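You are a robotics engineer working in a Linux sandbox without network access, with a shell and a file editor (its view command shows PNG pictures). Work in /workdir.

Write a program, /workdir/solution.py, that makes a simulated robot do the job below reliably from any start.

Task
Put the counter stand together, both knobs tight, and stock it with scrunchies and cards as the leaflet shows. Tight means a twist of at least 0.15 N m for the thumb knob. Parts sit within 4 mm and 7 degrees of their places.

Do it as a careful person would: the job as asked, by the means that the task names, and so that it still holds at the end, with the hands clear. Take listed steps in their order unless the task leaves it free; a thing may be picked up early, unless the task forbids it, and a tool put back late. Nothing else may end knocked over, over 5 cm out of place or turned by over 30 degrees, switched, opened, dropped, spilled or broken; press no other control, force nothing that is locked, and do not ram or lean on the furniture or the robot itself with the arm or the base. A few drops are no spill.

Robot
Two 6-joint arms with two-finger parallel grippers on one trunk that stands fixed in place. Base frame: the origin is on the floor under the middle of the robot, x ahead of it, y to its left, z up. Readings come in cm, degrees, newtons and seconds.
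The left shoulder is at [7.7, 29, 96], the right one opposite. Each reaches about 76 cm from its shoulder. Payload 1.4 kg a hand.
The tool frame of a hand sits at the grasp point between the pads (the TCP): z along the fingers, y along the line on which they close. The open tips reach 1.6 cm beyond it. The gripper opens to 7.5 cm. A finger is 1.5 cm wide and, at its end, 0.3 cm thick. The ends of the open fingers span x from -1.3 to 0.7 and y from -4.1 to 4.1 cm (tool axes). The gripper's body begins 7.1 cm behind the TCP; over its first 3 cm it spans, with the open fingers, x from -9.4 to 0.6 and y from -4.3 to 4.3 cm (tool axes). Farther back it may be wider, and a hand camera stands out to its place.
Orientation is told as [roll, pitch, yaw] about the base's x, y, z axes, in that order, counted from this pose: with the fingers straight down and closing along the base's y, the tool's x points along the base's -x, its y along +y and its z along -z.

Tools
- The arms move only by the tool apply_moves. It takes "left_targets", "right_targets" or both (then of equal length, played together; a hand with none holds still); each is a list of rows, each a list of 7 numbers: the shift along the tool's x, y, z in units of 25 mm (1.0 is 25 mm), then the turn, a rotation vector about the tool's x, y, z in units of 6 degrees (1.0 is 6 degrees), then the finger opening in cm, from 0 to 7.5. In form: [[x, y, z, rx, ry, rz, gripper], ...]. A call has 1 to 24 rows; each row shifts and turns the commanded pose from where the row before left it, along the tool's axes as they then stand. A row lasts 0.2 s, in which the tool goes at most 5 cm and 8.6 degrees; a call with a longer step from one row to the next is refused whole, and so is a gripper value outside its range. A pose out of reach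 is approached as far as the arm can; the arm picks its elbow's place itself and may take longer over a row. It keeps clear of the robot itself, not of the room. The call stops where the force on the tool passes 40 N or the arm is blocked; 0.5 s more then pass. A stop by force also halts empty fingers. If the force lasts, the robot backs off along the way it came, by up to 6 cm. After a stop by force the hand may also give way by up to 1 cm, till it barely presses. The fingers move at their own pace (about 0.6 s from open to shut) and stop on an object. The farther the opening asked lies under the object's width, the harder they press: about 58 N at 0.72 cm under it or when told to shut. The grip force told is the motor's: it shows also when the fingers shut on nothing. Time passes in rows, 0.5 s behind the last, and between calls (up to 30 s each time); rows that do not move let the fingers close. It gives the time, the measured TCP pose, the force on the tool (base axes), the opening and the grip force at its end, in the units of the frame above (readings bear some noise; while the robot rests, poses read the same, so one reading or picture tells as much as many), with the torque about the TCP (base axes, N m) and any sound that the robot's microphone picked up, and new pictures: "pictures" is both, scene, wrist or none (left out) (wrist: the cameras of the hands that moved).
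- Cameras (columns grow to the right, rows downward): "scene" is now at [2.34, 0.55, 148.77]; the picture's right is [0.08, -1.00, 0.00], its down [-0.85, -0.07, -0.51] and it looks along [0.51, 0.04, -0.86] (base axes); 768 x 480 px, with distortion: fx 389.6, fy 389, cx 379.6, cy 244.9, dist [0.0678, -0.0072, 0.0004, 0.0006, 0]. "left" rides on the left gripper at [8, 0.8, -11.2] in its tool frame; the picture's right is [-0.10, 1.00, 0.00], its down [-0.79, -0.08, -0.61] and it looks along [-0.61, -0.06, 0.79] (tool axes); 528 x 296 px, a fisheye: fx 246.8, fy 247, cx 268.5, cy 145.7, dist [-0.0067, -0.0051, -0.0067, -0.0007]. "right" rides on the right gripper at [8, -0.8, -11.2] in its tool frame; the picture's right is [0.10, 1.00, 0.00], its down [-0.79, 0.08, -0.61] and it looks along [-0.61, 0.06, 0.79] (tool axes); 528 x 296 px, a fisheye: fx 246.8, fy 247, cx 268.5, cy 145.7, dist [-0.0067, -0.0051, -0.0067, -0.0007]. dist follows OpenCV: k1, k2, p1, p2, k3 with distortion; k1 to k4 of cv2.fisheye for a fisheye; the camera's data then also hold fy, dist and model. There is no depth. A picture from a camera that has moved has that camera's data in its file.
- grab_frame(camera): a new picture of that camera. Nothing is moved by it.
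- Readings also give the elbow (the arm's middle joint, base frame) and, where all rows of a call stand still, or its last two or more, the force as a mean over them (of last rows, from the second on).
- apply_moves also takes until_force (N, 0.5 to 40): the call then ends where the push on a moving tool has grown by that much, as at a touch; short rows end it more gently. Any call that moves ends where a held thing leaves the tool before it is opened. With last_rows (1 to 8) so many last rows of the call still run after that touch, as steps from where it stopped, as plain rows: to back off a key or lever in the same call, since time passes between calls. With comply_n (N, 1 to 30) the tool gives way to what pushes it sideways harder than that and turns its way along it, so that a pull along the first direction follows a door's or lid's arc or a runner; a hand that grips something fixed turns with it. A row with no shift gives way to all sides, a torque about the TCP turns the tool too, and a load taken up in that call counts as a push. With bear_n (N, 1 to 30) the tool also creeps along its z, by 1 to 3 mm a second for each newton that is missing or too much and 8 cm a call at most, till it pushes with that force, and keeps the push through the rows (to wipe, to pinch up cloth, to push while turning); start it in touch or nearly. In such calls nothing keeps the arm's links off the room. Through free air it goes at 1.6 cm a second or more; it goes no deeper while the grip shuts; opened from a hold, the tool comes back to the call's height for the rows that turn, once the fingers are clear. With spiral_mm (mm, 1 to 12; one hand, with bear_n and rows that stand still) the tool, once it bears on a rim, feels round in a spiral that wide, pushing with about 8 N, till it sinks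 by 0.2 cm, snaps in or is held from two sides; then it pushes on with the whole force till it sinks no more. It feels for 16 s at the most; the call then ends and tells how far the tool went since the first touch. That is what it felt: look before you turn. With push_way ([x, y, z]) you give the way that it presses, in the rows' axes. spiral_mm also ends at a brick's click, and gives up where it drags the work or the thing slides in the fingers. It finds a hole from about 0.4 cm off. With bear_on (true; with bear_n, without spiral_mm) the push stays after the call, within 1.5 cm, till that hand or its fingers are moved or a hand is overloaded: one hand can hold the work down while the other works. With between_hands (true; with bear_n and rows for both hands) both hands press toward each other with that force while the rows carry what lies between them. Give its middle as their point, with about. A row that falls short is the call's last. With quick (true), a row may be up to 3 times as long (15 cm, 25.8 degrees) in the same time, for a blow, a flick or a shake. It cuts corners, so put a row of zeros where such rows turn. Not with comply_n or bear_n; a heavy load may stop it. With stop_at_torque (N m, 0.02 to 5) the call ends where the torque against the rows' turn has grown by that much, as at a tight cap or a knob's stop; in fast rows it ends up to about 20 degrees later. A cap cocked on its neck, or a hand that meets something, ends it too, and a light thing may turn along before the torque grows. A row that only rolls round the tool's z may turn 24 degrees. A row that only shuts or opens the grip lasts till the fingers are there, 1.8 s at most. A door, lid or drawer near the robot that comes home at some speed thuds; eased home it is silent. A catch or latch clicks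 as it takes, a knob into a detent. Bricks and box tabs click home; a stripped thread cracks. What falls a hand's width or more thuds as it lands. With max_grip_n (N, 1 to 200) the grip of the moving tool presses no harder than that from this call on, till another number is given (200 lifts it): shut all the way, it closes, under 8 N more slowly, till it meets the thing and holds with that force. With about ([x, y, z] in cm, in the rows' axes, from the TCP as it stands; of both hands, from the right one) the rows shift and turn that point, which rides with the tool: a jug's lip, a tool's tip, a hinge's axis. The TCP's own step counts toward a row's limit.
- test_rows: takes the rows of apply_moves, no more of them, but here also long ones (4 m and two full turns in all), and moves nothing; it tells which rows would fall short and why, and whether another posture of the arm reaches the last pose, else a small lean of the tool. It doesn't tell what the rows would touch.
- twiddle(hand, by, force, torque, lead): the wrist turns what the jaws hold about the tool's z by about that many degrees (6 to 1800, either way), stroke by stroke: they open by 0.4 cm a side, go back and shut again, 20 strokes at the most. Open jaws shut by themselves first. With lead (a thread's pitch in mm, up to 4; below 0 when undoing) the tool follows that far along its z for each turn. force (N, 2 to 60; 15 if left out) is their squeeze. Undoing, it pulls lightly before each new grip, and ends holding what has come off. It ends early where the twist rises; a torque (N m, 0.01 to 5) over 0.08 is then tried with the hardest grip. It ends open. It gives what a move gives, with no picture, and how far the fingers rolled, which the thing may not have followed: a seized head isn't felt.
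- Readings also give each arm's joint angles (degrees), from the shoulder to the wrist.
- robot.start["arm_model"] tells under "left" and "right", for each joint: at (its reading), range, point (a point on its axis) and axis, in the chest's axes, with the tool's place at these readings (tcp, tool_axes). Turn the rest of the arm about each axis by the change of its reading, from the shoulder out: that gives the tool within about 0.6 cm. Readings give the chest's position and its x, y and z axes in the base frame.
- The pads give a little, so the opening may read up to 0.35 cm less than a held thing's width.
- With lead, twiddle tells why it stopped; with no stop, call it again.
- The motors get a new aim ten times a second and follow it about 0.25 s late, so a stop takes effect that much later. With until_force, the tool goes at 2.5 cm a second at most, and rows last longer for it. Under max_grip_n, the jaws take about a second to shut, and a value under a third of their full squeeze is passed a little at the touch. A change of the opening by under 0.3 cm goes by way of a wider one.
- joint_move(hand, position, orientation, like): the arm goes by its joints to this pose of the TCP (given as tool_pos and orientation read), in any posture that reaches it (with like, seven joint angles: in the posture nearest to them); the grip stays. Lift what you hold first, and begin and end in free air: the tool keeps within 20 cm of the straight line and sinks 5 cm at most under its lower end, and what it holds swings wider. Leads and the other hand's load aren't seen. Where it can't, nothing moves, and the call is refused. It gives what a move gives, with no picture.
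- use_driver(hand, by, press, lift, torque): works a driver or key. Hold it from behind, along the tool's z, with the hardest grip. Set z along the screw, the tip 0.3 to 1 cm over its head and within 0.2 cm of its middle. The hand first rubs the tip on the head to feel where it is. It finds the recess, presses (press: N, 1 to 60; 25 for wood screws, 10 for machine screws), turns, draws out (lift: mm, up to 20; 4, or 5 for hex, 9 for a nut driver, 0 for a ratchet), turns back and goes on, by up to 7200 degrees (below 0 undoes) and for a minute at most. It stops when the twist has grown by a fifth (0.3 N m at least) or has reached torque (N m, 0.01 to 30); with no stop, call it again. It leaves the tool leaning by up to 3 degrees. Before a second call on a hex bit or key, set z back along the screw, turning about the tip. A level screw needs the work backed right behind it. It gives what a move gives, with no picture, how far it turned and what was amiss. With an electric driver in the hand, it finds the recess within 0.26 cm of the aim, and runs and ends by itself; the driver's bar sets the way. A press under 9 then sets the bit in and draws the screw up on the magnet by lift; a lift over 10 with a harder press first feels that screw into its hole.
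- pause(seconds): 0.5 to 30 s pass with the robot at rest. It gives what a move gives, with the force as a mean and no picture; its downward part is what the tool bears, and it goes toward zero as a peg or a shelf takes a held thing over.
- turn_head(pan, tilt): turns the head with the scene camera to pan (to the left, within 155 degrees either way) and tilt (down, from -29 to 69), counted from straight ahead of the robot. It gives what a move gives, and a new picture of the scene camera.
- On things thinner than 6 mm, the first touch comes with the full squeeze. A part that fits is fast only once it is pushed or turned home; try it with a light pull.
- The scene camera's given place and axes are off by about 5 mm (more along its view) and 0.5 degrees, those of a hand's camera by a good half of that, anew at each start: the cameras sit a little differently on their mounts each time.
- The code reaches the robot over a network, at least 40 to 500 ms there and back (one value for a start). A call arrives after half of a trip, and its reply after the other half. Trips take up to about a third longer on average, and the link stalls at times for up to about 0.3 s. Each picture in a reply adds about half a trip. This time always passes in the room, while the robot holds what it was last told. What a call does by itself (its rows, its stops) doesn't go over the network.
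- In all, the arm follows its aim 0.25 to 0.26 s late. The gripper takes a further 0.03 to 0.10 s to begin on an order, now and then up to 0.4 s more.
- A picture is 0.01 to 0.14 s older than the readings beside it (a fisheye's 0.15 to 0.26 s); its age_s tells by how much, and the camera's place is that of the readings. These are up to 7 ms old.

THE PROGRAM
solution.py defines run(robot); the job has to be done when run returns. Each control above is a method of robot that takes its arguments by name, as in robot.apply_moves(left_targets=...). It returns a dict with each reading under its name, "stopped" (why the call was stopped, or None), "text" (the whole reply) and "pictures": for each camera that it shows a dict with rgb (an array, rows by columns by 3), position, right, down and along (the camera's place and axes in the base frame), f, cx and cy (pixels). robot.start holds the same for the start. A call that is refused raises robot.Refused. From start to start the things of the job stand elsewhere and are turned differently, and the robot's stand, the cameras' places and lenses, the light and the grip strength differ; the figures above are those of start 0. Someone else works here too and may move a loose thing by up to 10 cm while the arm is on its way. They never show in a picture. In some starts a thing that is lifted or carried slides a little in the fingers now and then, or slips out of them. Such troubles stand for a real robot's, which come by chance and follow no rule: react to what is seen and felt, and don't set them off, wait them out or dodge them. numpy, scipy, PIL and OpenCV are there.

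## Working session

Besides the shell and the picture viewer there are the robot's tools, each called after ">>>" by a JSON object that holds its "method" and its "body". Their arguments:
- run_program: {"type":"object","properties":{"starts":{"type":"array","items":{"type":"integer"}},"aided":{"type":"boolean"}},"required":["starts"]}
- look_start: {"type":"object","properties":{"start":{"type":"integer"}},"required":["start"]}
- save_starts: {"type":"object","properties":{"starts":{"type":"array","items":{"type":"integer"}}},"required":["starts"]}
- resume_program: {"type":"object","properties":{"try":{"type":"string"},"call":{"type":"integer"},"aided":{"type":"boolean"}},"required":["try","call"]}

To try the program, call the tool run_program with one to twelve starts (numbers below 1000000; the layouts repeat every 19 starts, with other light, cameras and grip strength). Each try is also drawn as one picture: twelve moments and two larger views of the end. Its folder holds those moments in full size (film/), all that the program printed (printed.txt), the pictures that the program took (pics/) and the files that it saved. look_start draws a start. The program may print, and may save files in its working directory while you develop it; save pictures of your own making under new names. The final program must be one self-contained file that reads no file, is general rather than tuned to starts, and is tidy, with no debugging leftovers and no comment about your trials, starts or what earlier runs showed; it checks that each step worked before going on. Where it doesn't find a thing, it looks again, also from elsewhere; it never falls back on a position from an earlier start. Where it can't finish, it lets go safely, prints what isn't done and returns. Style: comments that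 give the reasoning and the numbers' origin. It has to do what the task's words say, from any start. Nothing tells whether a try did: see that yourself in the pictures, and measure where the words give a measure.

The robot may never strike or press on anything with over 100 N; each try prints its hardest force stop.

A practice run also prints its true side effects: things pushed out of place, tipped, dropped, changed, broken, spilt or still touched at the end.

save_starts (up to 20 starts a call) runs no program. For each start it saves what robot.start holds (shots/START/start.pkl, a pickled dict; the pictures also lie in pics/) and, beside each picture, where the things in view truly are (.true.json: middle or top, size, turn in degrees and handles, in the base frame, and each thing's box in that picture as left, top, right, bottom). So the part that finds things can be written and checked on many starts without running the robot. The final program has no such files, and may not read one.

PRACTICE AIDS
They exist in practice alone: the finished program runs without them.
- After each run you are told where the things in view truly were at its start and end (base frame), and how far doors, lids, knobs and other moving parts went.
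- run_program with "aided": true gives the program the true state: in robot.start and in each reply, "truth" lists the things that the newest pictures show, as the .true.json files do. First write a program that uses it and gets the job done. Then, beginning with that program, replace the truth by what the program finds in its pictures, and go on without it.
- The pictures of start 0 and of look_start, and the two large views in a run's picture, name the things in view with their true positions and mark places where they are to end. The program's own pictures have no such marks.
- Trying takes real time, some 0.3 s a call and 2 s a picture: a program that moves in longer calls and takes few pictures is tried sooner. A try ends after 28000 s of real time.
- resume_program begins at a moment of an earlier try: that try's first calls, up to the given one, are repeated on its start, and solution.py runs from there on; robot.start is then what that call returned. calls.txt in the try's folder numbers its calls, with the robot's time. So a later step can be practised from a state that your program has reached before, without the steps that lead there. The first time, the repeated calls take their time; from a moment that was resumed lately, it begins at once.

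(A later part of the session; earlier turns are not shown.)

```bash
cd /workdir/dev; cat p20_vision.py
```

```text
# ---------------------------------------------------------------- pictures
# A colour is the pair log(R/G), log(B/G) less that of the table top in the same
# picture, which takes out shade and colour cast. Each class is a line between two
# such pairs (its paler and its deeper look) and a tolerance round that line.
COLOURS = {
    "table": ((0.03, 0.02), (-0.07, -0.04), 0.07),
    "white": ((0.15, 0.07), (0.22, 0.13), 0.07),
    "warm": ((0.22, 0.08), (0.31, 0.0), 0.06),  # white in the light that the plinth throws back
    "wood": ((0.40, -0.22), (0.60, -0.62), 0.13),
    "pink": ((0.68, 0.33), (1.25, 0.62), 0.19),
    "purple": ((0.52, 0.80), (0.80, 1.30), 0.24),
    "teal": ((-0.45, 0.10), (-2.50, 0.18), 0.19),
    "yellow": ((0.36, -0.90), (0.50, -2.60), 0.19),
    "red": ((1.15, 0.12), (2.50, 0.20), 0.24),
    "orange": ((0.76, -0.45), (1.05, -1.15), 0.19),
    "green": ((-0.32, -0.38), (-1.20, -1.20), 0.24),
    "blue": ((-0.20, 0.50), (-0.80, 0.90), 0.24),
}


def sample(image, pixels):
    """Bilinear look-up; pixels has the shape (rows, columns, 2)."""
    return cv2.remap(image, pixels.astype(np.float32), None, cv2.INTER_LINEAR,
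                     borderMode=cv2.BORDER_REPLICATE)


def disc(radius):
    return cv2.getStructuringElement(cv2.MORPH_ELLIPSE, (2 * radius + 1,) * 2)


class View:
    """A picture, its lens, and the pose `at` of its camera (axes: right, down, along)."""

    def __init__(self, picture):
        self.rgb = picture["rgb"].astype(np.float32)
        axes = np.c_[picture["right"], picture["down"], picture["along"]]
        self.at = pose(picture["position"], Rotation.from_matrix(axes).as_matrix())
        self.told = self.at
        self.focal = np.array([picture["f"], picture["fy"]])
        self.centre = np.array([picture["cx"], picture["cy"]])
        self.dist = np.array(picture["dist"], float)
        self.fisheye = picture["model"] == "fisheye"
        self.hidden = np.ones(self.rgb.shape[:2], np.uint8)
        self.hidden[3:-3, 3:-3] = 0
        if self.fisheye:  # its picture is a circle as wide as the frame
            rows, columns = np.indices(self.hidden.shape)
            self.hidden[np.hypot(columns - self.centre[0], rows - self.centre[1]) > 255] = 1
        self.soft = cv2.GaussianBlur(self.rgb, (0, 0), 0.7)
        logs = np.log(self.soft + 3)
        self.light = np.log(self.soft.mean(2) + 3)
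        chroma = logs[..., ::2] - logs[..., 1:2]
        table = np.array([-0.18, -0.15], np.float32)
        for reach in (0.14, 0.07):
            near = (norm(chroma - table) < reach) & (self.soft[..., 1] > 50)
            if near.sum() > 500:
                table = np.median(chroma[near], 0)
        self.chroma = chroma - table
        self.table_light = np.percentile(self.light[near], 75) if near.any() else np.log(130)
        self.cache = {}

    def colour(self, name):
        """How well each pixel fits a class, from 0 to 1."""
        if name not in self.cache:
            if name == "any":
                out = np.ones_like(self.light)
            elif name == "black":  # the fingers
                out = (self.table_light - 0.45 - self.light) / 0.3
            elif name == "dark":  # darker than all round it, as a hole is
                around = cv2.morphologyEx(self.light, cv2.MORPH_CLOSE, np.ones((31, 31)))
                out = (around - self.light) / 0.5 - 0.3
            else:
                pale, deep, tolerance = (np.float32(v) for v in COLOURS[name])
                line = deep - pale
                part = np.clip((self.chroma - pale) @ line / (line @ line), 0, 1)
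                out = 2 - 1.5 * norm(self.chroma - pale - part[..., None] * line) / tolerance
                # The grippers are as colourless as the white parts, but far darker.
                dimmest = -0.95 if name in ("white", "warm") else -2.0
                out = np.minimum(out, (self.light - self.table_light - dimmest) / 0.25)
                if name == "white":  # burnt-out white has lost the picture's colour cast
                    glare = (self.light - min(self.table_light + 0.15, np.log(200))) / 0.15
                    out = np.max([out, self.colour("warm"), np.minimum(glare, 3 - norm(self.chroma - deep) / 0.06)], 0)
            self.cache[name] = np.clip(out, 0, 1).astype(np.float32)
        return self.cache[name]

    def slope(self, name, blur):
        """Gradient of a blurred class, scaled so that a clean border gives 1."""
        if (name, blur) not in self.cache:
            image = self.light if name == "light" else self.colour(name)
            down, right = np.gradient(cv2.GaussianBlur(image, (0, 0), blur))
            self.cache[name, blur] = np.dstack([right, down]) * np.float32(2.5 * blur)
        return self.cache[name, blur]

    def lens(self, points):
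        """Pixels of points given in the camera's axes."""
        k = self.dist
        if self.fisheye:
            off = np.arctan2(norm(points[..., :2]), points[..., 2])[..., None]
            flat = unit(points[..., :2]) * off * np.polyval([*k[::-1], 1], np.minimum(off, 1.3) ** 2)
        else:
            flat = np.clip(points[..., :2] / np.maximum(points[..., 2:], 1e-3), -2, 2)
            square = (flat ** 2).sum(-1, keepdims=True)
            skew = k[[3, 2]]
            flat = flat * (np.polyval([k[4], k[1], k[0], 1], square) + 2 * (flat @ skew)[..., None]) + square * skew
        return flat * self.focal + self.centre

    def project(self, points):
        return self.lens(put(inv(self.at), points))

    def rays(self, pixels):
        flat = goal = (np.asarray(pixels, float) - self.centre) / self.focal
        for _ in range(8):  # the distortion is mild, so plain iteration undoes it
            off = norm(flat)[..., None]
            ray = np.concatenate([unit(flat) * np.sin(off), np.cos(off)] if self.fisheye
                                 else [flat, np.ones_like(off)], -1)
            flat = flat + goal - (self.lens(ray) - self.centre) / self.focal
        return unit(ray) @ self.at[:3, :3].T

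    def on_level(self, pixels, height):
        rays = self.rays(pixels)
        return self.at[:3, 3] + rays * (height - self.at[2, 3]) / np.minimum(rays[..., 2:], -1e-3)

    def shows(self, pixels):
        columns, rows = np.clip(np.rint(pixels), 0, np.array(self.hidden.shape[::-1]) - 1).astype(int).T
        return self.hidden[rows, columns] == 0


# ---------------------------------------------------------------- shapes

class Shape:
    """Convex solids and flat marks, kept as short pieces of edge.

    A piece is a row of five vectors: its middle, its extent, the normals of the two
    faces that meet there, and a direction that points out of the coloured area.
    """

    def __init__(self, pieces=np.zeros((0, 5, 3)), colours=(), solids=()):
        self.pieces, self.colours, self.solids = np.array(pieces), np.array(colours, "U8"), list(solids)

    def __add__(self, other):
        return Shape(np.r_[self.pieces, other.pieces], np.r_[self.colours, other.colours],
                     self.solids + other.solids)

    def placed(self, at):
        pieces = self.pieces @ at[:3, :3].T
        pieces[:, 0] += at[:3, 3]
        back = inv(at)
        return Shape(pieces, self.colours, [(planes @ back, put(at, corners)) for planes, corners in self.solids])

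    def bulk(self, at=np.eye(4)):
        """The solids alone, placed."""
        return Shape(solids=self.solids).placed(at)

    def corners(self):
        return np.concatenate([corners for _, corners in self.solids])

    def near(self, points, margin):
        """The solids that come within a margin of the points' bounding box."""
        low, high = points.min(0) - margin, points.max(0) + margin
        return Shape(solids=[(planes, corners) for planes, corners in self.solids
                             if (corners.max(0) > low).all() and (corners.min(0) < high).all()])

    def entry(self, eye, points):
        """Where rays from eye through points first enter a solid; 1 is at the point."""
        first = np.full(len(points), np.inf)
        for planes, _ in self.solids:
            rate = planes[:, :3] @ (points - eye).T + 1e-12
            cut = -(planes[:, :3] @ eye + planes[:, 3])[:, None] / rate
            enter = np.where(rate < 0, cut, 0).max(0)
            hit = (enter > 0) & (enter < np.where(rate > 0, cut, np.inf).min(0))
            first[hit] = np.minimum(first, enter)[hit]
        return first

    def gap(self, points):
        """A lower bound of each point's distance from the solids."""
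        gaps = [(planes[:, :3] @ points.T + planes[:, 3:]).max(0) for planes, _ in self.solids]
        return np.min(gaps + [np.full(len(points), np.inf)], 0)


def cut_up(start, end, *vectors):
    count = int(np.ceil(norm(end - start) / 0.35))
    return [[start + (end - start) * (i + 0.5) / count, (end - start) / count, *vectors] for i in range(count)]


def solid(colour, corners):
    """The convex hull of the corners; with no colour it only hides and blocks."""
    hull = ConvexHull(corners)
    pieces = []
    for face, neighbours in enumerate(hull.neighbors if colour else ()):
        for corner, other in enumerate(neighbours):
            a, b = hull.equations[[face, other], :3]
            if face < other and a @ b < 0.9999:
                pieces += cut_up(*hull.points[np.delete(hull.simplices[face], corner)], a, b, unit(a + b))
    return Shape(np.reshape(pieces, (-1, 5, 3)), [colour] * len(pieces),
                 [(np.unique(hull.equations.round(6), axis=0), hull.points[hull.vertices])])


def box(colour, xs, ys, zs):
    return solid(colour, list(itertools.product(xs, ys, zs)))


def ring(radius, height=0.0, count=20):
    angles = (np.arange(count) + 0.5) * 2 * np.pi / count
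    return np.c_[radius * np.cos(angles), radius * np.sin(angles), np.full(count, height)]


def turned(colour, *profile):
    """A round solid from (radius, height) pairs."""
    return solid(colour, np.concatenate([ring(*pair) for pair in profile]))


def mark(colour, corners, normal=EZ):
    """A hole or a label on a face; the corners go anticlockwise round the normal."""
    corners = np.array(corners, float)
    pieces = []
    for start, end in zip(corners, np.roll(corners, -1, 0)):
        pieces += cut_up(start, end, normal, normal, unit(np.cross(end - start, normal)))
    return Shape(pieces, [colour] * len(pieces))


# ---------------------------------------------------------------- fitting shapes to pictures

class Outline:
    """The pieces of a shape's edge that a view should show, and how they move with a twist."""

    def __init__(self, view, shape, at, cover):
        self.view = view
        to_camera = inv(view.at) @ at
        eye = inv(to_camera)[:3, 3]
        middle, extent, face_a, face_b, out = shape.pieces.transpose(1, 0, 2)
        sight = unit(eye - middle)
        a, b = (sight * face_a).sum(1), (sight * face_b).sum(1)
        flat = (face_a == face_b).all(1)
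        # Light comes from above: a bar's top shows against its own dim sides, and a white
        # side that is only a few pixels high takes on the colour of the table.
        brighter = (face_a - face_b) @ at[2, :3]
        lit = np.isin(shape.colours, ("white", "wood")) & (abs((face_a * face_b).sum(1)) < 0.1) & (abs(brighter) > 0.7)
        crease = lit & (a > 0) & (b > 0)
        sliver = lit & (shape.colours == "white") & (np.where((a > b)[:, None], face_a, face_b) @ at[2, :3] < 0.3)
        sliver &= np.maximum(a, b) * view.focal[0] < 3.5 * norm(eye - middle)
        out = np.where(crease[:, None], (face_b - face_a) * brighter[:, None], out)
        keep = np.where(flat, a > 0.2, (a * b < 0) & ~sliver | crease)
        keep = np.flatnonzero(keep & view.shows(view.lens(put(to_camera, middle))))
        middle, extent, flat = middle[keep], extent[keep], (flat | crease)[keep]
        side = unit(np.cross(extent, sight[keep]))
        side *= np.sign((side * out[keep]).sum(1))[:, None]
        # An outer edge counts only where the shape itself is not behind it.
        clear = shape.entry(eye, middle + 0.06 * side) > np.where(flat, 0.98, 1e9)
        clear &= cover.entry(view.at[:3, 3], put(at, middle)) > 1 - 0.3 / norm(eye - middle)
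        for margin in (-0.013, 0.013):  # three pixels either way
            beside = middle + margin * side * norm(eye - middle)[:, None]
            clear &= cover.entry(view.at[:3, 3], put(at, beside)) > 0.97
        pixels = view.lens(put(to_camera, middle))
        along = (view.lens(put(to_camera, middle + 0.01 * extent)) - pixels) * 100
        normals = unit(along)[:, ::-1] * [1, -1]
        normals *= np.sign(((view.lens(put(to_camera, middle + 0.01 * side)) - pixels) * normals).sum(1))[:, None]
        self.pixels, self.normals, self.points = pixels[clear], normals[clear], middle[clear]
        self.colours = shape.colours[keep][clear]
        self.weights = np.minimum(norm(along[clear]) / 3, 1)  # pieces under 3 px share their evidence
        self.flow = np.stack([view.lens(put(moved(to_camera, step), self.points)) - self.pixels
                              for step in np.eye(6) * 1e-4], -1) * 1e4

    def scores(self, twists, blur):
        """The share of the outline that lies on a border of the right colour, for each twist."""
        total = np.zeros(len(twists))
        thin = 1 + len(self.pixels) // 250
        for name in set(self.colours):
            pick = np.flatnonzero(self.colours == name)[::thin]
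            pixels = (self.pixels[pick, :, None] + self.flow[pick] @ twists.T + 0.5).astype(int)
            cells = tuple(np.clip(pixels[:, 1 - i], 0, size - 1) for i, size in enumerate(self.view.light.shape))
            border, shade = (np.einsum("ntk,nk->nt", self.view.slope(image, blur)[cells], self.normals[pick])
                             for image in (name, "light"))
            # A step in brightness counts a little too: white on a white wall has nothing else.
            total += thin * self.weights[pick] @ np.maximum(-border, np.minimum(2 * abs(shade), 0.4))
        return total / max(self.weights.sum(), 3)

    def edges(self, reach):
        """Per piece: pixels to the likeliest edge, the trust in it, and whether both sides have its colour."""
        steps = np.arange(-reach - 3, reach + 3.1, 0.5)
        line = self.pixels[:, None] + steps[:, None] * self.normals[:, None]
        rgb = sample(self.view.soft, line)
        fits = np.zeros(line.shape[:2])
        for name in set(self.colours):
            fits[self.colours == name] = sample(self.view.colour(name), line[self.colours == name])
        change = norm(rgb[:, 7:-5] - rgb[:, 5:-7])
        contrast = norm(rgb[:, 9:-3] - rgb[:, 3:-9]) / (norm(rgb[:, 6:-6]) + 30)
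        inside, outside = np.maximum(fits[:, :-12], fits[:, 3:-9]), fits[:, 12:]
        trust = np.clip(contrast / 0.15 - 0.2, 0, 1) * inside * (1 - 0.6 * outside)
        before, here, after = change[:, :-2], change[:, 1:-1], change[:, 2:]
        trust = trust[:, 1:-1] * (here >= before) * (here > after)
        best = (trust * (contrast[:, 1:-1] + 0.1) * np.exp(-(steps[7:-7] / reach) ** 2)).argmax(1)
        before, here, after, trust = (v[np.arange(len(best)), best] for v in (before, here, after, trust))
        peak = np.clip((after - before) / (4 * here - 2 * before - 2 * after + 1e-9), -1, 1)
        blended = np.minimum(inside, outside)[:, inside.shape[1] // 2] > 0.3
        return steps[7 + best] + 0.5 * peak, trust, blended


class Fit:
    """The pose `at` of a shape that best explains a view, given a guess and its covariance.

    A random search on blurred colour maps gets within a pixel or two; least squares on
    the sharp edges does the rest. `due` is the length of outline that should show, in
    pieces, and `match` the share of it that was found. `rough` is how far, in cm, a true
    outline may stray from the shape's.
    """

    def __init__(self, view, shape, guess, doubt, cover, rough=0.0):
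        self.view, self.shape, self.guess, self.stiffness = view, shape, guess, np.linalg.inv(doubt)
        self.cover = cover.near(np.vstack([put(guess, shape.corners()), view.at[:3, 3]]), 2)
        self.at, self.doubt, self.match, self.due = guess, doubt, 0.0, 0.0
        rough *= view.focal[0] / norm(guess[:3, 3] - view.at[:3, 3])
        self.search(doubt)
        for reach, slack in ((4, 1.5), (3, 0.8), (2.5, 0.5)):
            self.refine(reach + round(rough), slack + rough, 1 + rough)

    def search(self, doubt):
        random = np.random.default_rng(0)
        for _ in range(7):
            outline = Outline(self.view, self.shape, self.at, self.cover)
            if not len(outline.pixels):
                return
            wander = np.sqrt(((outline.flow @ doubt) * outline.flow).sum() / len(outline.pixels))
            if wander < 1.5:
                return
            twists = random.standard_normal((600, 6)) @ np.linalg.cholesky(doubt).T * 1.2
            twists[0] = 0
            score = outline.scores(twists, 1.5 if wander < 7 else 3 if wander < 16 else 6)
            away = twists + twist_to(self.guess, self.at)
            score = score / max(score.max(), 0.4) - 0.004 * ((away @ self.stiffness) * away).sum(1)
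            best = twists[np.argsort(-score)[:25]]
            self.at = moved(self.at, best[0])
            doubt = 0.6 * np.cov(best.T) + 0.03 * doubt

    def refine(self, reach, slack, error):
        """One round of matching edges. Neighbours err together, hence a whole pixel of error."""
        outline = Outline(self.view, self.shape, self.at, self.cover)
        if not len(outline.pixels):
            self.match = self.due = 0.0
            return
        offset, trust, blended = outline.edges(reach)
        rate = np.einsum("nk,nki->ni", outline.normals, outline.flow)
        away, step = twist_to(self.guess, self.at), np.zeros(6)
        for _ in range(6):
            weight = outline.weights * trust / (1 + ((offset - rate @ step) / slack) ** 2) / error ** 2
            self.doubt = np.linalg.inv((rate.T * weight) @ rate + self.stiffness)
            step = self.doubt @ (rate.T @ (weight * offset) - self.stiffness @ away)
        self.at = moved(self.at, step)
        found = (abs(offset - rate @ step) < 1.3 * error) & (trust > 0.15)
        self.due = outline.weights @ np.where(blended & ~found, 0.25, 1)
        self.match = outline.weights @ found / self.due
```

```bash
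cd /workdir/dev; cat p40_world.py
```

```text
# ---------------------------------------------------------------- what is where
# One Kalman filter holds the poses of all things together with the errors of the arms
# and cameras. Every outline that is fitted in any picture improves them all, so the
# arms calibrate themselves, and two cameras on one part give its pose in depth too.

class Filter:
    def __init__(self):
        self.nodes = []
        self.doubt = np.zeros((240, 240))

    def enrol(self, node, doubt):
        """Gives a node six places in the state, and returns them."""
        slot = slice(6 * len(self.nodes), 6 * len(self.nodes) + 6)
        self.nodes.append((node, slot))
        self.doubt[slot, slot] = doubt
        return slot

    def observe(self, view, node, shape, cover, rough=0.0, jolt=0.0):
        """Fits the node's shape in the view and, if it is there, learns from that.

        `jolt` is the covariance of a move that the node may have made unnoticed.
        """
        view.at, guess = view.camera.at, node.at
        rates = node.rates() - twist_map(inv(view.at) @ guess) @ view.camera.rates()
        # Blur and shading shift a whole outline by some tenths of a millimetre.
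        size = norm(np.ptp(shape.corners(), axis=0))
        bias = 0.001 * norm(guess[:3, 3] - view.at[:3, 3]) + rough / 3
        doubt = rates @ self.doubt @ rates.T + jolt + spread(bias, 1.5 * bias / size / DEG)
        fit = Fit(view, shape, guess, doubt, cover, rough)
        away = twist_to(guess, fit.at)
        fit.surprise = away @ fit.stiffness @ away
        fit.good = fit.due > 5 and fit.match > 0.5 and fit.surprise < 30
        if fit.good:
            node.loosen(jolt)
            gain = self.doubt @ rates.T @ fit.stiffness
            self.doubt -= gain @ (doubt - fit.doubt) @ gain.T
            self.doubt = (self.doubt + self.doubt.T) / 2
            for each, slot in self.nodes:
                each.nudge(gain[slot] @ away)
            view.at = view.camera.at
        return fit


class Node:
    """A frame of uncertain pose `local` on a parent frame, or in the room."""

    def __init__(self, belief, parent, local, doubt):
        self.belief, self.parent, self.local = belief, parent, local
        self.slot = belief.enrol(self, doubt)

    @property
    def at(self):
        return self.parent.at @ self.local if self.parent else self.local

    def rates(self):
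        """The frame's twist for a unit change of each number of the state."""
        out = twist_map(self.local) @ self.parent.rates() if self.parent else np.zeros((6, len(self.belief.doubt)))
        out[:, self.slot] += np.eye(6)
        return out

    def nudge(self, twist):
        self.local = moved(self.local, twist)

    def loosen(self, doubt, keep=1.0):
        self.belief.doubt[self.slot] *= keep
        self.belief.doubt[:, self.slot] *= keep
        self.belief.doubt[self.slot, self.slot] += doubt

    def attach(self, parent, local, doubt):
        self.parent, self.local = parent, local
        self.loosen(doubt, keep=0.0)


class Numbers:
    """Six plain unknowns of the filter."""

    def __init__(self, belief, values, deviations):
        self.values = np.array(values, float)
        self.slot = belief.enrol(self, np.diag(np.square(deviations)))

    def nudge(self, change):
        self.values += change


def level_spread(at, cm, degrees, up=0.02, tilt=0.1):
    """Covariance for a pose that may slide and turn on a level surface."""
    axes = twist_map(pose(axes=at[:3, :3]))
    return axes @ spread((cm, cm, up), (tilt, tilt, degrees)) @ axes.T


class Thing(Node):
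    """A part. Its state is "lost", "loose" (on the table or in the rack), "held" or "home"."""

    def __init__(self, belief, kind, colour):
        super().__init__(belief, None, np.eye(4), spread(0, 0))
        self.kind, self.colour, self.state = kind, colour, "lost"
        self.shape, self.rests = KINDS[kind][0](colour), KINDS[kind][1]
        self.middle = self.shape.solids[0][1].min(0) + np.ptp(self.shape.solids[0][1], axis=0) / 2
        self.rough = 0.2 if kind == "scrunchie" else 0.0
        self.round = kind in ("post", "scrunchie", "knob")
        skin = np.r_[self.shape.corners(), self.shape.pieces[:, 0]]
        self.skin = skin[np.unique(np.rint(skin / 1.5), axis=0, return_index=True)[1]]

    def __str__(self):
        return f"{self.colour} {self.kind}"

    @property
    def centre(self):
        return put(self.at, self.middle)

    def sliding(self, at, cm, degrees, up=0.02, tilt=0.1):
        """level_spread about the thing's middle; a round thing's spin does not matter."""
        back = twist_map(shift(*-self.middle))
        doubt = back @ level_spread(at, cm, degrees, up, tilt) @ back.T
        if self.round:
            doubt[5] = doubt[:, 5] = 0
        return doubt + spread(0, 0)

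    def jolt(self, cm, degrees):
        """Covariance of a move that the thing is free to make."""
        if self.state == "held":  # it slides and swings in the plane of the pads
            doubt = twist_map(self.local) @ spread((cm, 0.02, cm), (0.3, degrees, 0.3)) @ twist_map(self.local).T
        elif self.parent:
            doubt = spread(cm / 2, degrees)
        else:
            return self.sliding(self.at, cm, degrees)
        if self.round:
            doubt[5] = doubt[:, 5] = 0
        return doubt + spread(0, 0)


class Plan:
    """A view laid flat on the table, CELL cm to a cell, to search for things from scratch."""

    CELL = 0.4
    GRID = np.dstack(np.meshgrid(np.arange(12, 88, CELL), np.arange(-76, 86, CELL)))

    def __init__(self, view, cover, table):
        self.view, self.cover = view, cover
        self.on_table = table.gap(np.insert(self.GRID, 2, TABLE, 2).reshape(-1, 3)).reshape(self.GRID.shape[:2]) < -1.5
        self.unknown = view.hidden.copy()
        coarse = np.dstack(np.meshgrid(*(np.arange(0.5, n, 2) for n in view.hidden.shape[::-1])))
        eye = view.at[:3, 3]
        ground = view.on_level(coarse, TABLE + 0.3)
        covered = np.zeros(coarse.shape[:2], np.uint8)
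        rays = unit(ground - eye)
        for planes, corners in cover.solids:
            towards = unit(corners.mean(0) - eye)
            near = rays @ towards >= (unit(corners - eye) @ towards).min()
            covered[near] |= Shape(solids=[(planes, corners)]).entry(eye, ground[near]) < 1
        self.unknown |= cv2.dilate(cv2.resize(covered, self.unknown.shape[::-1]), disc(1))
        self.levels = {}

    def flat(self, image, height):
        if height not in self.levels:
            self.levels[height] = self.view.project(np.insert(self.GRID, 2, TABLE + height, 2))
        # The top of a tall thing may show in front of a thing that is already known.
        unsure = np.maximum(0.35, 0.8 * image * (height > 3))
        return sample(np.where(self.unknown, unsure, image), self.levels[height])

    def candidates(self, thing, lying, count):
        """Poses at which the thing's footprint is of its colour and the rim round it is not."""
        corners = put(lying, thing.shape.solids[0][1])
        middle, top = put(lying, thing.middle) * (1, 1, 0), corners[:, 2].max()
        # What shows the colour at all heights of the thing is its footprint, free of parallax.
        image = self.view.colour(thing.colour)
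        if thing.kind in ("rack", "card"):
            image = (image + 1 - self.view.colour("table")) / 2
        heights = (0.4, 0.6) if thing.rough else (0.6, 1.0) if thing.colour == "white" else (0.1, 0.5, 0.85)
        print_ = np.min([self.flat(image, round(top * part, 1)) for part in heights], 0)
        radius = int(norm((corners - middle)[:, :2]).max() / self.CELL) + 5
        yaws = [0] if thing.round and lying[2, 2] > 0.5 else range(-90, 90, 5)
        scores = []
        for yaw in yaws:
            outline = put(turn(EZ, yaw), corners - middle)[:, :2] / self.CELL + radius
            inner = np.zeros((2 * radius + 1,) * 2, np.float32)
            cv2.fillConvexPoly(inner, cv2.convexHull(np.rint(outline * 16).astype(np.int32)), 1, shift=4)
            rim = cv2.dilate(inner, disc(3)) - cv2.dilate(inner, disc(1))
            if thing.rough:  # a ring: its hole counts as rim
                cv2.circle(inner, (radius, radius), 3, 0, -1)
                cv2.circle(rim, (radius, radius), 2, 4, -1)
            inner = cv2.GaussianBlur(inner, (3, 3), 0) ** 4
            scores.append(cv2.filter2D(print_, -1, inner / inner.sum() - rim / rim.sum()))
        best = np.max(scores, 0) * self.on_table
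        for _ in range(count):
            cell = np.unravel_index(best.argmax(), best.shape)
            if best[cell] < 0.33:
                return
            yaw = yaws[np.argmax([score[cell] for score in scores])]
            for flip in (0,) if len(yaws) == 1 or thing.kind == "rack" else (0, 180):
                yield best[cell], shift(*self.GRID[cell], TABLE) @ turn(EZ, yaw + flip) @ shift(*-middle) @ lying
            best[norm(self.GRID - self.GRID[cell]) < max(3, radius * self.CELL / 2)] = 0

    def find(self, thing):
        """The best fit of the thing anywhere on the table, or None."""
        found = []
        for rank, lying in enumerate(thing.rests):
            for score, guess in self.candidates(thing, lying, 3):
                fit = Fit(self.view, thing.shape, guess, thing.sliding(guess, 0.6, 2), self.cover, thing.rough)
                if fit.match > 0.5 and fit.due > 5:
                    found.append((score + fit.match + 0.3 * (end_evidence(self.view, thing, fit.at) - rank), fit))
        return max(found, key=lambda pair: pair[0])[1] if found else None


def end_evidence(view, thing, at):
    """How much the marks that tell a thing's ends apart speak for this pose, from 0 to 1."""
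    def look(image, points):
        return sample(image, view.project(put(at, points))[None])[0]

    if thing.kind == "upright":  # the stud is darker than what lies beside it
        light = look(view.light, [(0, y, z) for y in (0, -0.9, 0.9) for z in (15.9, 16.3, 16.7)])
        return np.clip((light[3:].mean() - light[:3].mean()) / 0.3, 0, 1)
    if thing.kind == "rail":
        return np.mean([look(view.colour(label), [(-1.1, y + dy, RAIL_TOP) for dy in (-0.6, 0, 0.6)]).max()
                        for label, y in HOOKS.items()])
    if thing.kind == "plinth":
        return look(view.colour("dark"), [(x, side * y, PLINTH_TOP) for x, y in (SQUARE_SOCKET, ROUND_SOCKET)
                                          for side in (-1, 1)]).mean()
    return 0.0


def largest_patch(mask):
    _, labels, stats, _ = cv2.connectedComponentsWithStats(mask.astype(np.uint8))
    return labels == 1 + stats[1:, 4].argmax() if len(stats) > 1 else labels > 0


def find_table(view):
    """The space over the table top, and the wall that runs close along its left edge."""
    green = cv2.morphologyEx((view.colour("table") > 0.7).astype(np.uint8), cv2.MORPH_OPEN, disc(2))
    points = view.on_level(np.argwhere(largest_patch(green))[::3, ::-1], TABLE)
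    bounds = {yaw: np.percentile(put(turn(EZ, -yaw), points), [0.2, 99.8], axis=0).T for yaw in range(-12, 13)}
    yaw = min(bounds, key=lambda yaw: np.ptp(bounds[yaw][0]))
    xs, ys = bounds[yaw][0] - (0, 4), bounds[yaw][1]  # the strip along the back wall is out of reach anyway
    return [box(None, *sides, (0, 200)).placed(turn(EZ, yaw)) for sides in ((xs, ys), ((-50, 150), (ys[1], 200)))]


def find_leaflet(view, table):
    """A solid round the leaflet: the widest pale patch on the table, leaning back from its foot."""
    plan = Plan(view, Shape(), table)
    pale = (view.light > view.table_light - 0.1) & (norm(view.chroma - np.float32((0.21, 0.06))) < 0.11)
    pale = cv2.morphologyEx((plan.flat(pale.astype(np.float32), 0) > 0.5).astype(np.uint8), cv2.MORPH_CLOSE, disc(2))
    points = plan.GRID[largest_patch(pale * plan.on_table)]
    foot = cv2.convexHull(points[points[:, 0] < points[:, 0].min() + 12].astype(np.float32))[:, 0]
    foot = cv2.approxPolyDP(foot, 0.5, True)[:, 0]
    # It is 28 cm high and leans back by more than 12 cm.
    return solid(None, [(x + back, y, TABLE + up) for x, y in foot for back, up in ((0, 0), (12, 28), (20, 0))])
```

```bash
cd /workdir/dev; cat p50_arm.py
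```

```text
# ---------------------------------------------------------------- the arms
# The chain of robot.start["arm_model"], brought to a posture with the upper arm upright
# and the rest level: each joint's place on the link before it, and its axis.
LINKS = (((0, 0, 0), 2), ((2, 0, 0), 1), ((0, 0, 26.4), 1), ((24.5, 0, 6), 1), ((7.4, 0, 0), 2), ((0, 0, 0), 0))
FLANGE = shift(16.63, 0, -4.4) @ turn(EY, 90)
LIMITS = np.array([[-120, -60, -66, -88, -88, -118], [120, 118, 76, 88, 88, 118]]) * DEG
MASSES = ((1, 1.3, (0, 0, 13)), (2, 1.0, (12, 0, 5)), (3, 0.45, (6, 0, 4)), (5, 1.1, (6, 0, -0.3)))  # link, kg, where
FRICTION = np.array([0.25, 0.72, 0.52, 0.42, 0.42, 0.37]) * DEG  # how far each joint trails its command
BACKLASH = np.array([0.16, 0.05, 0.01, 0.04, 0.05, 0.03]) * DEG  # and how far the link trails the reading
DROOP = np.array([0, -0.15, -0.15, 0, 0, 0]) * DEG  # makes up for the weight that the motors leave uncarried
STIFFNESS = np.array([80, 80, 80, 10, 10, 10])  # N m per radian
WIDE = 7.5

# One finger with its pad in the plane y = 0, fitted to its outline in the hand cameras.
WAIST = [(0.4, 0, -0.37), (0.4, 0.66, -0.37), (-2.07, 0, -0.37), (-2.07, 0.4, -0.37)]
FINGER = [WAIST + [(0.4, 0, 1.55), (0.4, 0.3, 1.55), (-0.7, 0, 1.55), (-0.7, 0.1, 1.55)],
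          WAIST + [(0.4, 0.3, -4.07), (0.4, 2.35, -4.07), (-4.55, 0.1, -4.07), (-4.55, 1.5, -4.07)]]
KNUCKLE = [(x, y, z) for x, z in ((0.6, -3.8), (-4.6, -3.8), (0.6, -7.2), (-9.4, -7.2), (-9.4, -5.8)) for y in (0, 2.9)]
FINGERS = {side: sum((solid("black", np.multiply(part, (1, side, 1))) for part in FINGER),
                     solid(None, np.multiply(KNUCKLE, (1, side, 1)))) for side in (-1, 1)}
PALM = (box(None, (-9.4, 0.8), (-4.6, 4.6), (-10, -5.9)) + box(None, (-7.6, -1.2), (-3.2, 3.2), (-20, -10))
        + box(None, (-1, 9.8), (-2, 2), (-13.3, -10.2)))
LIMBS = {1: box(None, (-4.5, 4.5), (-5, 5), (-11, 31)), 2: box(None, (-4, 28), (-4.5, 4.5), (0, 10)),
         3: box(None, (-3.5, 11), (-4.5, 4.5), (-3.5, 9))}
DECK = box(None, (-8, 17.2), (-44, 44), (79.5, 84.6)) + box(None, (-6, 6), (-7, 7), (84, 155))

# The same as balls (x, y, z, radius), to keep the moving arm clear of things.
FINGER_BALLS = np.array([(-0.15, 0.15, 1.15, 0.42), (-0.15, 0.3, 0.2, 0.55), (-1.1, 0.25, 0.1, 0.5),
                         (-0.4, 0.65, -1.4, 0.8), (-2.1, 0.55, -1.5, 0.7), (-0.7, 1.2, -3.4, 1.2),
                         (-3.1, 1.0, -3.5, 1.1)] + [(x, 1.4, -6, 1.4) for x in (-0.7, -3.2, -5.7, -8.1)])
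PALM_BALLS = np.array([(x, y, -8.3, 1.5) for x in (-0.7, -4.4, -8.1) for y in (-3, 0, 3)]
                      + [(-4.4, 0, -11.5, 3.2), (-4.4, 0, -16.6, 3.6), (8.3, -0.6, -11.7, 1.6),
                         (8.3, 0.6, -11.7, 1.6), (5, 0, -11.9, 1.3), (2, 0, -12, 1.3)])
LIMB_BALLS = {2: np.array([(0, 0, 0, 5.5), (8, 0, 6, 4), (16, 0, 6, 4), (24.5, 0, 6, 4.5)]),
              3: np.array([(7.4, 0, 5.5, 3.8), (3.5, 0, 3, 3.5)])}


class Trouble(Exception):
    """A step did not go as planned; whoever catches this looks again and starts it over."""


def tool_axes(yaw, tilt=0.0, roll=0.0):
    """Fingers down, then swung `tilt` away from the camera's side, which faces heading `yaw`."""
    return turn(EZ, yaw) @ turn(EY, 180 - tilt) @ turn(EZ, roll)


def between(start, end, count):
    """Poses along a straight line, without the first."""
    twist = twist_to(start, end)
    return np.array([moved(start, twist * (i + 1) / count) for i in range(count)])


class Linkage:
    """An arm's kinematics and their errors: each joint has an offset and sags under its load."""

    def __init__(self, belief, sign):
        self.belief, self.base = belief, shift(6, 30 * sign, 96)
        self.lean = self.base @ turn(EY, -0.9) @ inv(self.base)
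        self.offsets = Numbers(belief, np.array([0, 0.4, 0, 0.5, 0, 0]) * DEG,
                               np.array([0.75, 0.5, 0.9, 3.2, 1.7, 1.8]) * DEG)
        self.sag = Numbers(belief, np.array([0, 0.04, 0, 0.4, 0.75, 0]) * DEG,
                           np.array([0.01, 0.02, 0.12, 0.2, 0.2, 0.01]) * DEG)
        self.read, self.slack = np.zeros(6), np.zeros(6)

    def frames(self, joints):
        """Poses of the six links and the tool, for one posture or an array of them."""
        out, at = [], self.base
        for (offset, axis), value in zip(LINKS, np.moveaxis(joints, -1, 0)):
            step = np.tile(pose(offset), np.shape(value) + (1, 1))
            a, b = (axis + 1) % 3, (axis + 2) % 3
            step[..., a, a] = step[..., b, b] = np.cos(value)
            step[..., b, a], step[..., a, b] = np.sin(value), -np.sin(value)
            at = at @ step
            out.append(at)
        return out + [at @ FLANGE]

    def solve(self, tools):
        """Joint angles for tool poses, elbow up; NaN where out of reach."""
        wrist = inv(self.base) @ tools @ inv(FLANGE)
        x, y, z = np.moveaxis(wrist[..., :3, 3], -1, 0)
        swing = np.arctan2(y, x)
        cos, sin = np.cos(swing)[..., None], np.sin(swing)[..., None]
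        outward, sideways = cos * wrist[..., 0, :] + sin * wrist[..., 1, :], cos * wrist[..., 1, :] - sin * wrist[..., 0, :]
        pitch = np.arctan2(-wrist[..., 2, 0], outward[..., 0])
        out, up = np.hypot(x, y) - 2 - 7.4 * np.cos(pitch), z + 7.4 * np.sin(pitch)
        upper, fore, span = 26.4, np.hypot(24.5, 6), np.hypot(out, up)
        span = np.where((span > 8) & (span < upper + fore - 0.35), span, np.nan)
        shoulder = np.arctan2(out, up) - np.arccos((upper ** 2 + span ** 2 - fore ** 2) / (2 * upper * span))
        slope = np.arctan2(upper * np.cos(shoulder) - up, out - upper * np.sin(shoulder)) + np.arctan2(6, 24.5)
        return np.stack([swing, shoulder, slope - shoulder, pitch - slope, np.arcsin(np.clip(sideways[..., 0], -1, 1)),
                         np.arctan2(-sideways[..., 2], sideways[..., 1])], -1)

    def loads(self, joints):
        """Gravity's torque on each joint, N m."""
        frames = self.frames(joints)
        out = np.zeros(np.shape(joints))
        for link, mass, where in MASSES:
            place = frames[link] @ np.r_[where, 1]
            for j in range(1, link + 1):
                lever, axis = place - frames[j][..., 3], frames[j][..., LINKS[j][1]]
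                out[..., j] += 0.098 * mass * (lever[..., 0] * axis[..., 1] - lever[..., 1] * axis[..., 0])
        return out

    def error(self, joints):
        return self.offsets.values + self.sag.values * self.loads(joints)

    @property
    def at(self):
        return self.lean @ self.frames(self.read + self.error(self.read) + self.slack)[-1]

    def motion(self, joints):
        """The tool's twist for a unit turn of each joint."""
        frames = self.frames(joints)
        return np.transpose([twist_map(inv(frame) @ frames[-1])[:, 3 + axis] for frame, (_, axis) in zip(frames, LINKS)])

    def rates(self):
        motion = self.motion(self.read + self.error(self.read))
        out = np.zeros((6, len(self.belief.doubt)))
        out[:, self.offsets.slot], out[:, self.sag.slot] = motion, motion * self.loads(self.read)
        return out


class Arm:
    """Moves one hand. Poses are where the fingers truly are; joints are as the motors read them."""

    def __init__(self, rig, side):
        self.rig, self.side, self.sign = rig, side, 1 if side == "left" else -1
        self.linkage = Linkage(rig.belief, self.sign)
        self.mount = Node(rig.belief, self.linkage, np.eye(4), spread(0.4, 0.4))
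        self.tool = Node(rig.belief, self.mount, np.eye(4), self.PLAY)
        self.load, self.hold = None, None
        self.note(rig.robot.start)
        self.aim, self.opening = self.reading, WIDE
        self.goal, self.lead, self.trim = self.linkage.read, np.zeros(6), np.zeros(6)
        self.aim_known = False
        self.bracket = inv(self.reading) @ View(rig.robot.start["pictures"][side]).at
        self.camera = Node(rig.belief, self.tool, self.bracket, spread(0.28, 0.28))

    PLAY = spread(0.07, 0.16)  # what the calibration leaves unexplained from posture to posture

    def note(self, reply):
        """Takes in the readings of a reply."""
        if self.side + "_tool_pos" in reply:
            self.width = reply[self.side + "_gripper_width"]
            self.force = np.array(reply[self.side + "_contact_force"])
            self.torque = np.array(reply[self.side + "_ft_torque"])
            axes = Rotation.from_euler("xyz", reply[self.side + "_orientation"], degrees=True).as_matrix()
            joints = np.delete(reply[self.side + "_joint angles"], 2) - np.array([0, 0, 90, 0, 90, 0])
            self.read(pose(reply[self.side + "_tool_pos"], axes) @ tool_axes(0),
                      joints * [-self.sign, 1, 1, 1, self.sign, -self.sign] * DEG, 1.0)

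    def read(self, reading, joints, trust):
        """Joint angles and the tool's pose are both told rounded; together they are finer."""
        scale = np.repeat([0.1, 1.0], 3)
        rates = scale[:, None] * self.linkage.motion(joints)
        miss = scale * twist_to(self.linkage.frames(joints)[-1], reading)
        joints = joints + np.linalg.solve(rates.T @ rates + trust * np.eye(6), rates.T @ miss)
        keep = np.exp(-abs(joints - self.linkage.read).sum() / (30 * DEG))
        self.reading, self.linkage.read = reading, joints
        self.tool.local = moved(np.eye(4), keep * twist_to(np.eye(4), self.tool.local))
        self.tool.loosen((1 - keep ** 2) * self.PLAY, keep)

    @property
    def at(self):
        return self.tool.at

    def joints_for(self, tools):
        joints = self.linkage.solve(inv(self.linkage.lean) @ tools @ inv(self.mount.local @ self.tool.local))
        return joints - self.linkage.error(joints)

    def leeway(self, joints):
        """Degrees to the nearest joint limit; negative if out of reach. Straightening the elbow gains little."""
        room = np.minimum((joints - LIMITS[0]) * (1, 1, 0.2, 1, 1, 1) - (0, 0, 0.6 * DEG, 0, 0, 0), LIMITS[1] - joints)
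        return np.nan_to_num(room.min(-1) / DEG, nan=-99)

    def fingers(self):
        return sum((FINGERS[side].placed(shift(y=side * self.width / 2)) for side in (-1, 1)), PALM)

    def body(self):
        frames = self.linkage.frames(self.linkage.read)
        return sum((limb.bulk(frames[link]) for link, limb in LIMBS.items()), self.fingers().bulk(self.at))

    def balls(self, joints, opening, load=None):
        """Middles, for each of some postures, and radii of the balls of hand and forearm and a load's points."""
        frames = self.linkage.lean @ self.linkage.frames(joints + self.linkage.error(joints))
        hand = [PALM_BALLS] + [(FINGER_BALLS + (0, opening / 2, 0, 0)) * (1, side, 1, 1) for side in (-1, 1)]
        if load is not None:
            hand.append(np.c_[load, np.zeros(len(load))])
        groups = [(frames[-1] @ self.mount.local, np.concatenate(hand))]
        groups += [(frames[link], balls) for link, balls in LIMB_BALLS.items()]
        return (np.concatenate([balls[:, :3] @ at[:, :3, :3].transpose(0, 2, 1) + at[:, None, :3, 3]
                                for at, balls in groups], 1), np.concatenate([balls[:, 3] for _, balls in groups]))

    def clearance(self, joints, obstacles, opening, load=None):
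        """The least gap to obstacles, the table and the arm's own base, for each of some postures."""
        points, radii = self.balls(joints, opening, load)
        points = points.reshape(-1, 3)
        gaps = np.minimum(obstacles.near(points, 8).gap(points), points[:, 2] - TABLE)
        gaps = np.minimum(gaps, np.maximum(norm(points[:, :2] - self.linkage.base[:2, 3]) - 8, points[:, 2] - 102))
        return (gaps.reshape(len(joints), -1) - radii).min(1)

    def apart(self, joints, others=None):
        """The least gap to the other arm, for each of some postures of this one or of both."""
        other = self.rig.other(self)
        mine, radii = self.balls(joints, WIDE, self.carried())
        its, its_radii = other.balls(other.linkage.read[None] if others is None else others, WIDE, other.carried())
        return (norm(mine[:, :, None] - its[:, None]) - radii[:, None] - its_radii).min((1, 2))

    def rows(self, aims):
        """Rows for apply_moves that lead through commanded poses."""
        rows = []
        for aim in aims:
            twist = twist_to(self.aim, aim)
            count = int(max(norm(twist[:3]) / 4.8, norm(twist[3:]) / (8.3 * DEG))) + 1
            for step in between(self.aim, aim, count):
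                twist, self.aim = twist_to(self.aim, step), step
                rows.append([*(twist[:3] / 2.5).round(5).tolist(), *(twist[3:] / (6 * DEG)).round(5).tolist(),
                             float(self.opening)])
        return rows

    def lose_aim(self):
        """The robot has moved its command itself; the reading is the best guess of it."""
        self.aim, self.aim_known = self.reading, False
        self.goal, self.lead = self.linkage.read, np.zeros(6)

    def steps(self, commands):
        """Rows for commanded joint angles."""
        joints = self.linkage.read
        for command in commands:
            step = np.clip(joints, command - FRICTION, command + FRICTION) - joints
            joints, self.linkage.slack = joints + step, np.clip(self.linkage.slack - step, -BACKLASH, BACKLASH)
        return self.rows(self.linkage.frames(np.clip(commands, *LIMITS))[-1])

    def leading(self, postures):
        """Commands for postures, each joint led by the friction that holds it back."""
        commands = []
        for joints in postures:
            self.lead = np.clip(self.lead + 4 * (joints - self.goal), -FRICTION, FRICTION)
            self.goal = joints
            commands.append(joints + self.lead + self.trim)
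        return commands + commands[-1:]  # a still row lets the arm catch up

    def play(self, commands, **options):
        return self.rig.move({self: self.steps(commands)}, **options)

    def follow(self, postures, **options):
        return self.play(self.leading(postures), **options)

    def reach(self, tools):
        joints = self.joints_for(tools)
        if self.leeway(joints).min() < -1:
            raise Trouble(f"the {self.side} arm does not reach")
        return joints

    def line(self, target, step=1.0, **options):
        """Moves the tool straight to a pose, `step` cm a row."""
        twist = twist_to(self.at, target)
        count = int(max(norm(twist[:3]), norm(twist[3:]) / (4 * DEG)) / step) + 1
        return self.follow(self.reach(between(self.at, target, count)), **options)

    def home_in(self, target, back=EZ, within=0.1, about=np.zeros(3), tries=3):
        """Brings a point of the tool exactly to its place, coming from the side `back`.

        The joints stick and then jump by some millimetres, so nudging does not converge.
        The same short run-up, repeated with the last miss taken off, does.
        """
        goal = self.reach(target)
        run_up = self.reach(pose(back) @ target) - goal
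        way = np.where(run_up < 0, 1, -1)
        goal = goal + way * BACKLASH
        run_up = -way * (2 * FRICTION + np.maximum(abs(run_up), 0.35 * DEG))
        for _ in range(tries):
            self.goal, self.lead = goal, way * FRICTION
            self.play([goal + self.lead + self.trim + part * run_up for part in (1, 1, 0.55, 0.28, 0.1, 0, 0)])
            miss = put(target, about) - put(self.at, about)
            if norm(np.cross(miss, unit(back))) < within and norm(miss) < within + 0.15:
                return
            self.trim = np.clip(self.trim + 0.75 * (goal - self.linkage.read), -FRICTION, FRICTION)

    def press(self, tools, forces, about=np.zeros(3), led=False):
        """Goes through poses, a row each, pushing at a point of the tool with forces in N.

        The joints are springs, so a push is a command beyond the pose. Each joint is wound
        up by its own share; a plain step downward would swing the soft wrist aside.
        """
        postures = self.reach(np.array(tools))
        wind = []
        for joints, tool, force in zip(postures, tools, np.broadcast_to(forces, (len(tools), 3))):
            torques = force @ (twist_map(pose(about, tool[:3, :3].T)) @ self.linkage.motion(joints))[:3] / 100
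            wind.append(torques / STIFFNESS)
        if led:
            return self.play(np.add(self.leading(postures)[:-1], wind))
        self.goal, self.lead = postures[-1], np.zeros(6)
        return self.play(postures + DROOP + wind)

    def grip(self, opening, **options):
        self.opening = opening
        return self.rig.move({self: self.rows([self.aim])}, **options)

    def take_aim(self):
        """Rows are steps from a command that is never told; a joint move sets it outright."""
        if not self.aim_known:
            angles = Rotation.from_matrix((self.reading @ inv(tool_axes(0)))[:3, :3]).as_euler("xyz", degrees=True)
            aim, goal = self.reading, self.linkage.read
            try:
                reply = self.rig.call("joint_move", hand=self.side, position=aim[:3, 3].tolist(), orientation=angles.tolist())
            except self.rig.robot.Refused:
                return
            self.aim, self.goal, self.lead, self.aim_known = aim, goal, np.zeros(6), not reply["stopped"]

    def carried(self):
        return put(self.load.local, self.load.skin) if self.load else None

    def route(self, goal, obstacles):
        """Corner postures of a free way: straight if possible, else arched, else by chance."""
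        start, load, opening = self.linkage.read, self.carried(), max(self.width, self.opening)
        ends = self.clearance(np.array([start, goal]), obstacles, opening, load) - 0.15
        tools = self.linkage.frames(np.array([start, goal]))[-1]

        def free(a, b, margin):
            joints = np.linspace(a, b, int(abs(b - a) @ (50, 50, 40, 25, 20, 12) / 2) + 2)
            # Near either end, as much room as there is at that end will do.
            need = np.min([ends[i] + abs(joints - end).sum(1) * 4 for i, end in enumerate((start, goal))], 0)
            return (self.clearance(joints, obstacles, opening, load) >= np.minimum(need, margin)).all()

        if free(start, goal, 1.8):
            return [goal]
        random = np.random.default_rng(1)
        trees = [[start]], [[goal]]
        for attempt in range(800):
            end, margin = attempt % 2, 1.8 - 0.4 * (attempt // 200)
            if attempt % 200 < 80:
                jog = random.normal(size=3) * (attempt % 200 // 8) * (0.6, 0.6, 0) + (0, 0, 3 + attempt % 8 * 2.5)
                corner, way = self.linkage.solve(pose(jog) @ tools[end]), trees[end][0]
            else:
                way = trees[end][random.integers(len(trees[end]))]
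                corner = way[-1] + random.normal(size=6) * 20 * DEG
            corner = np.clip(corner, LIMITS[0] + 3 * DEG, LIMITS[1] - 3 * DEG)
            if np.isnan(corner).any() or not free(way[-1], corner, margin):
                continue
            trees[end].append(way + [corner])
            for other in sorted(trees[1 - end], key=lambda other: len(other) + abs(other[-1] - corner).sum())[:3]:
                if free(corner, other[-1], margin):
                    corners = way + [corner] + other[::-1]
                    return (corners[::-1] if end else corners)[1:]
        raise Trouble(f"no free way for the {self.side} arm")

    def travel(self, target, opening=None):
        """Goes to a pose round whatever is in the way."""
        self.opening = self.opening if opening is None else opening
        goal = self.reach(target)
        if self.apart(goal[None])[0] < 4:
            self.rig.park(self.rig.other(self))
        self.take_aim()
        self.trim = 0.4 * self.trim + 0.6 * DROOP
        postures = [self.linkage.read]
        for corner in self.route(goal, self.rig.obstacles(self)):
            fine = np.linspace(postures[-1], corner, 13)
            tools = self.linkage.frames(fine)[-1]
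            steps = np.array([twist_to(a, b) for a, b in zip(tools, tools[1:])])
            rows = int(12 * max(norm(steps[:, :3]).max() / 4, norm(steps[:, 3:]).max() / (7.6 * DEG))) + 1
            postures += list(np.linspace(postures[-1], corner, rows + 1)[1:])
        # A half-length last row keeps the arm from overshooting.
        reply = self.follow(postures[1:-1] + [0.25 * postures[-2] + 0.75 * goal, goal])
        if reply["stopped"] or norm(self.at[:3, 3] - target[:3, 3]) > 2.5:
            raise Trouble(f"the {self.side} arm stopped on its way: {reply['stopped']}")
```

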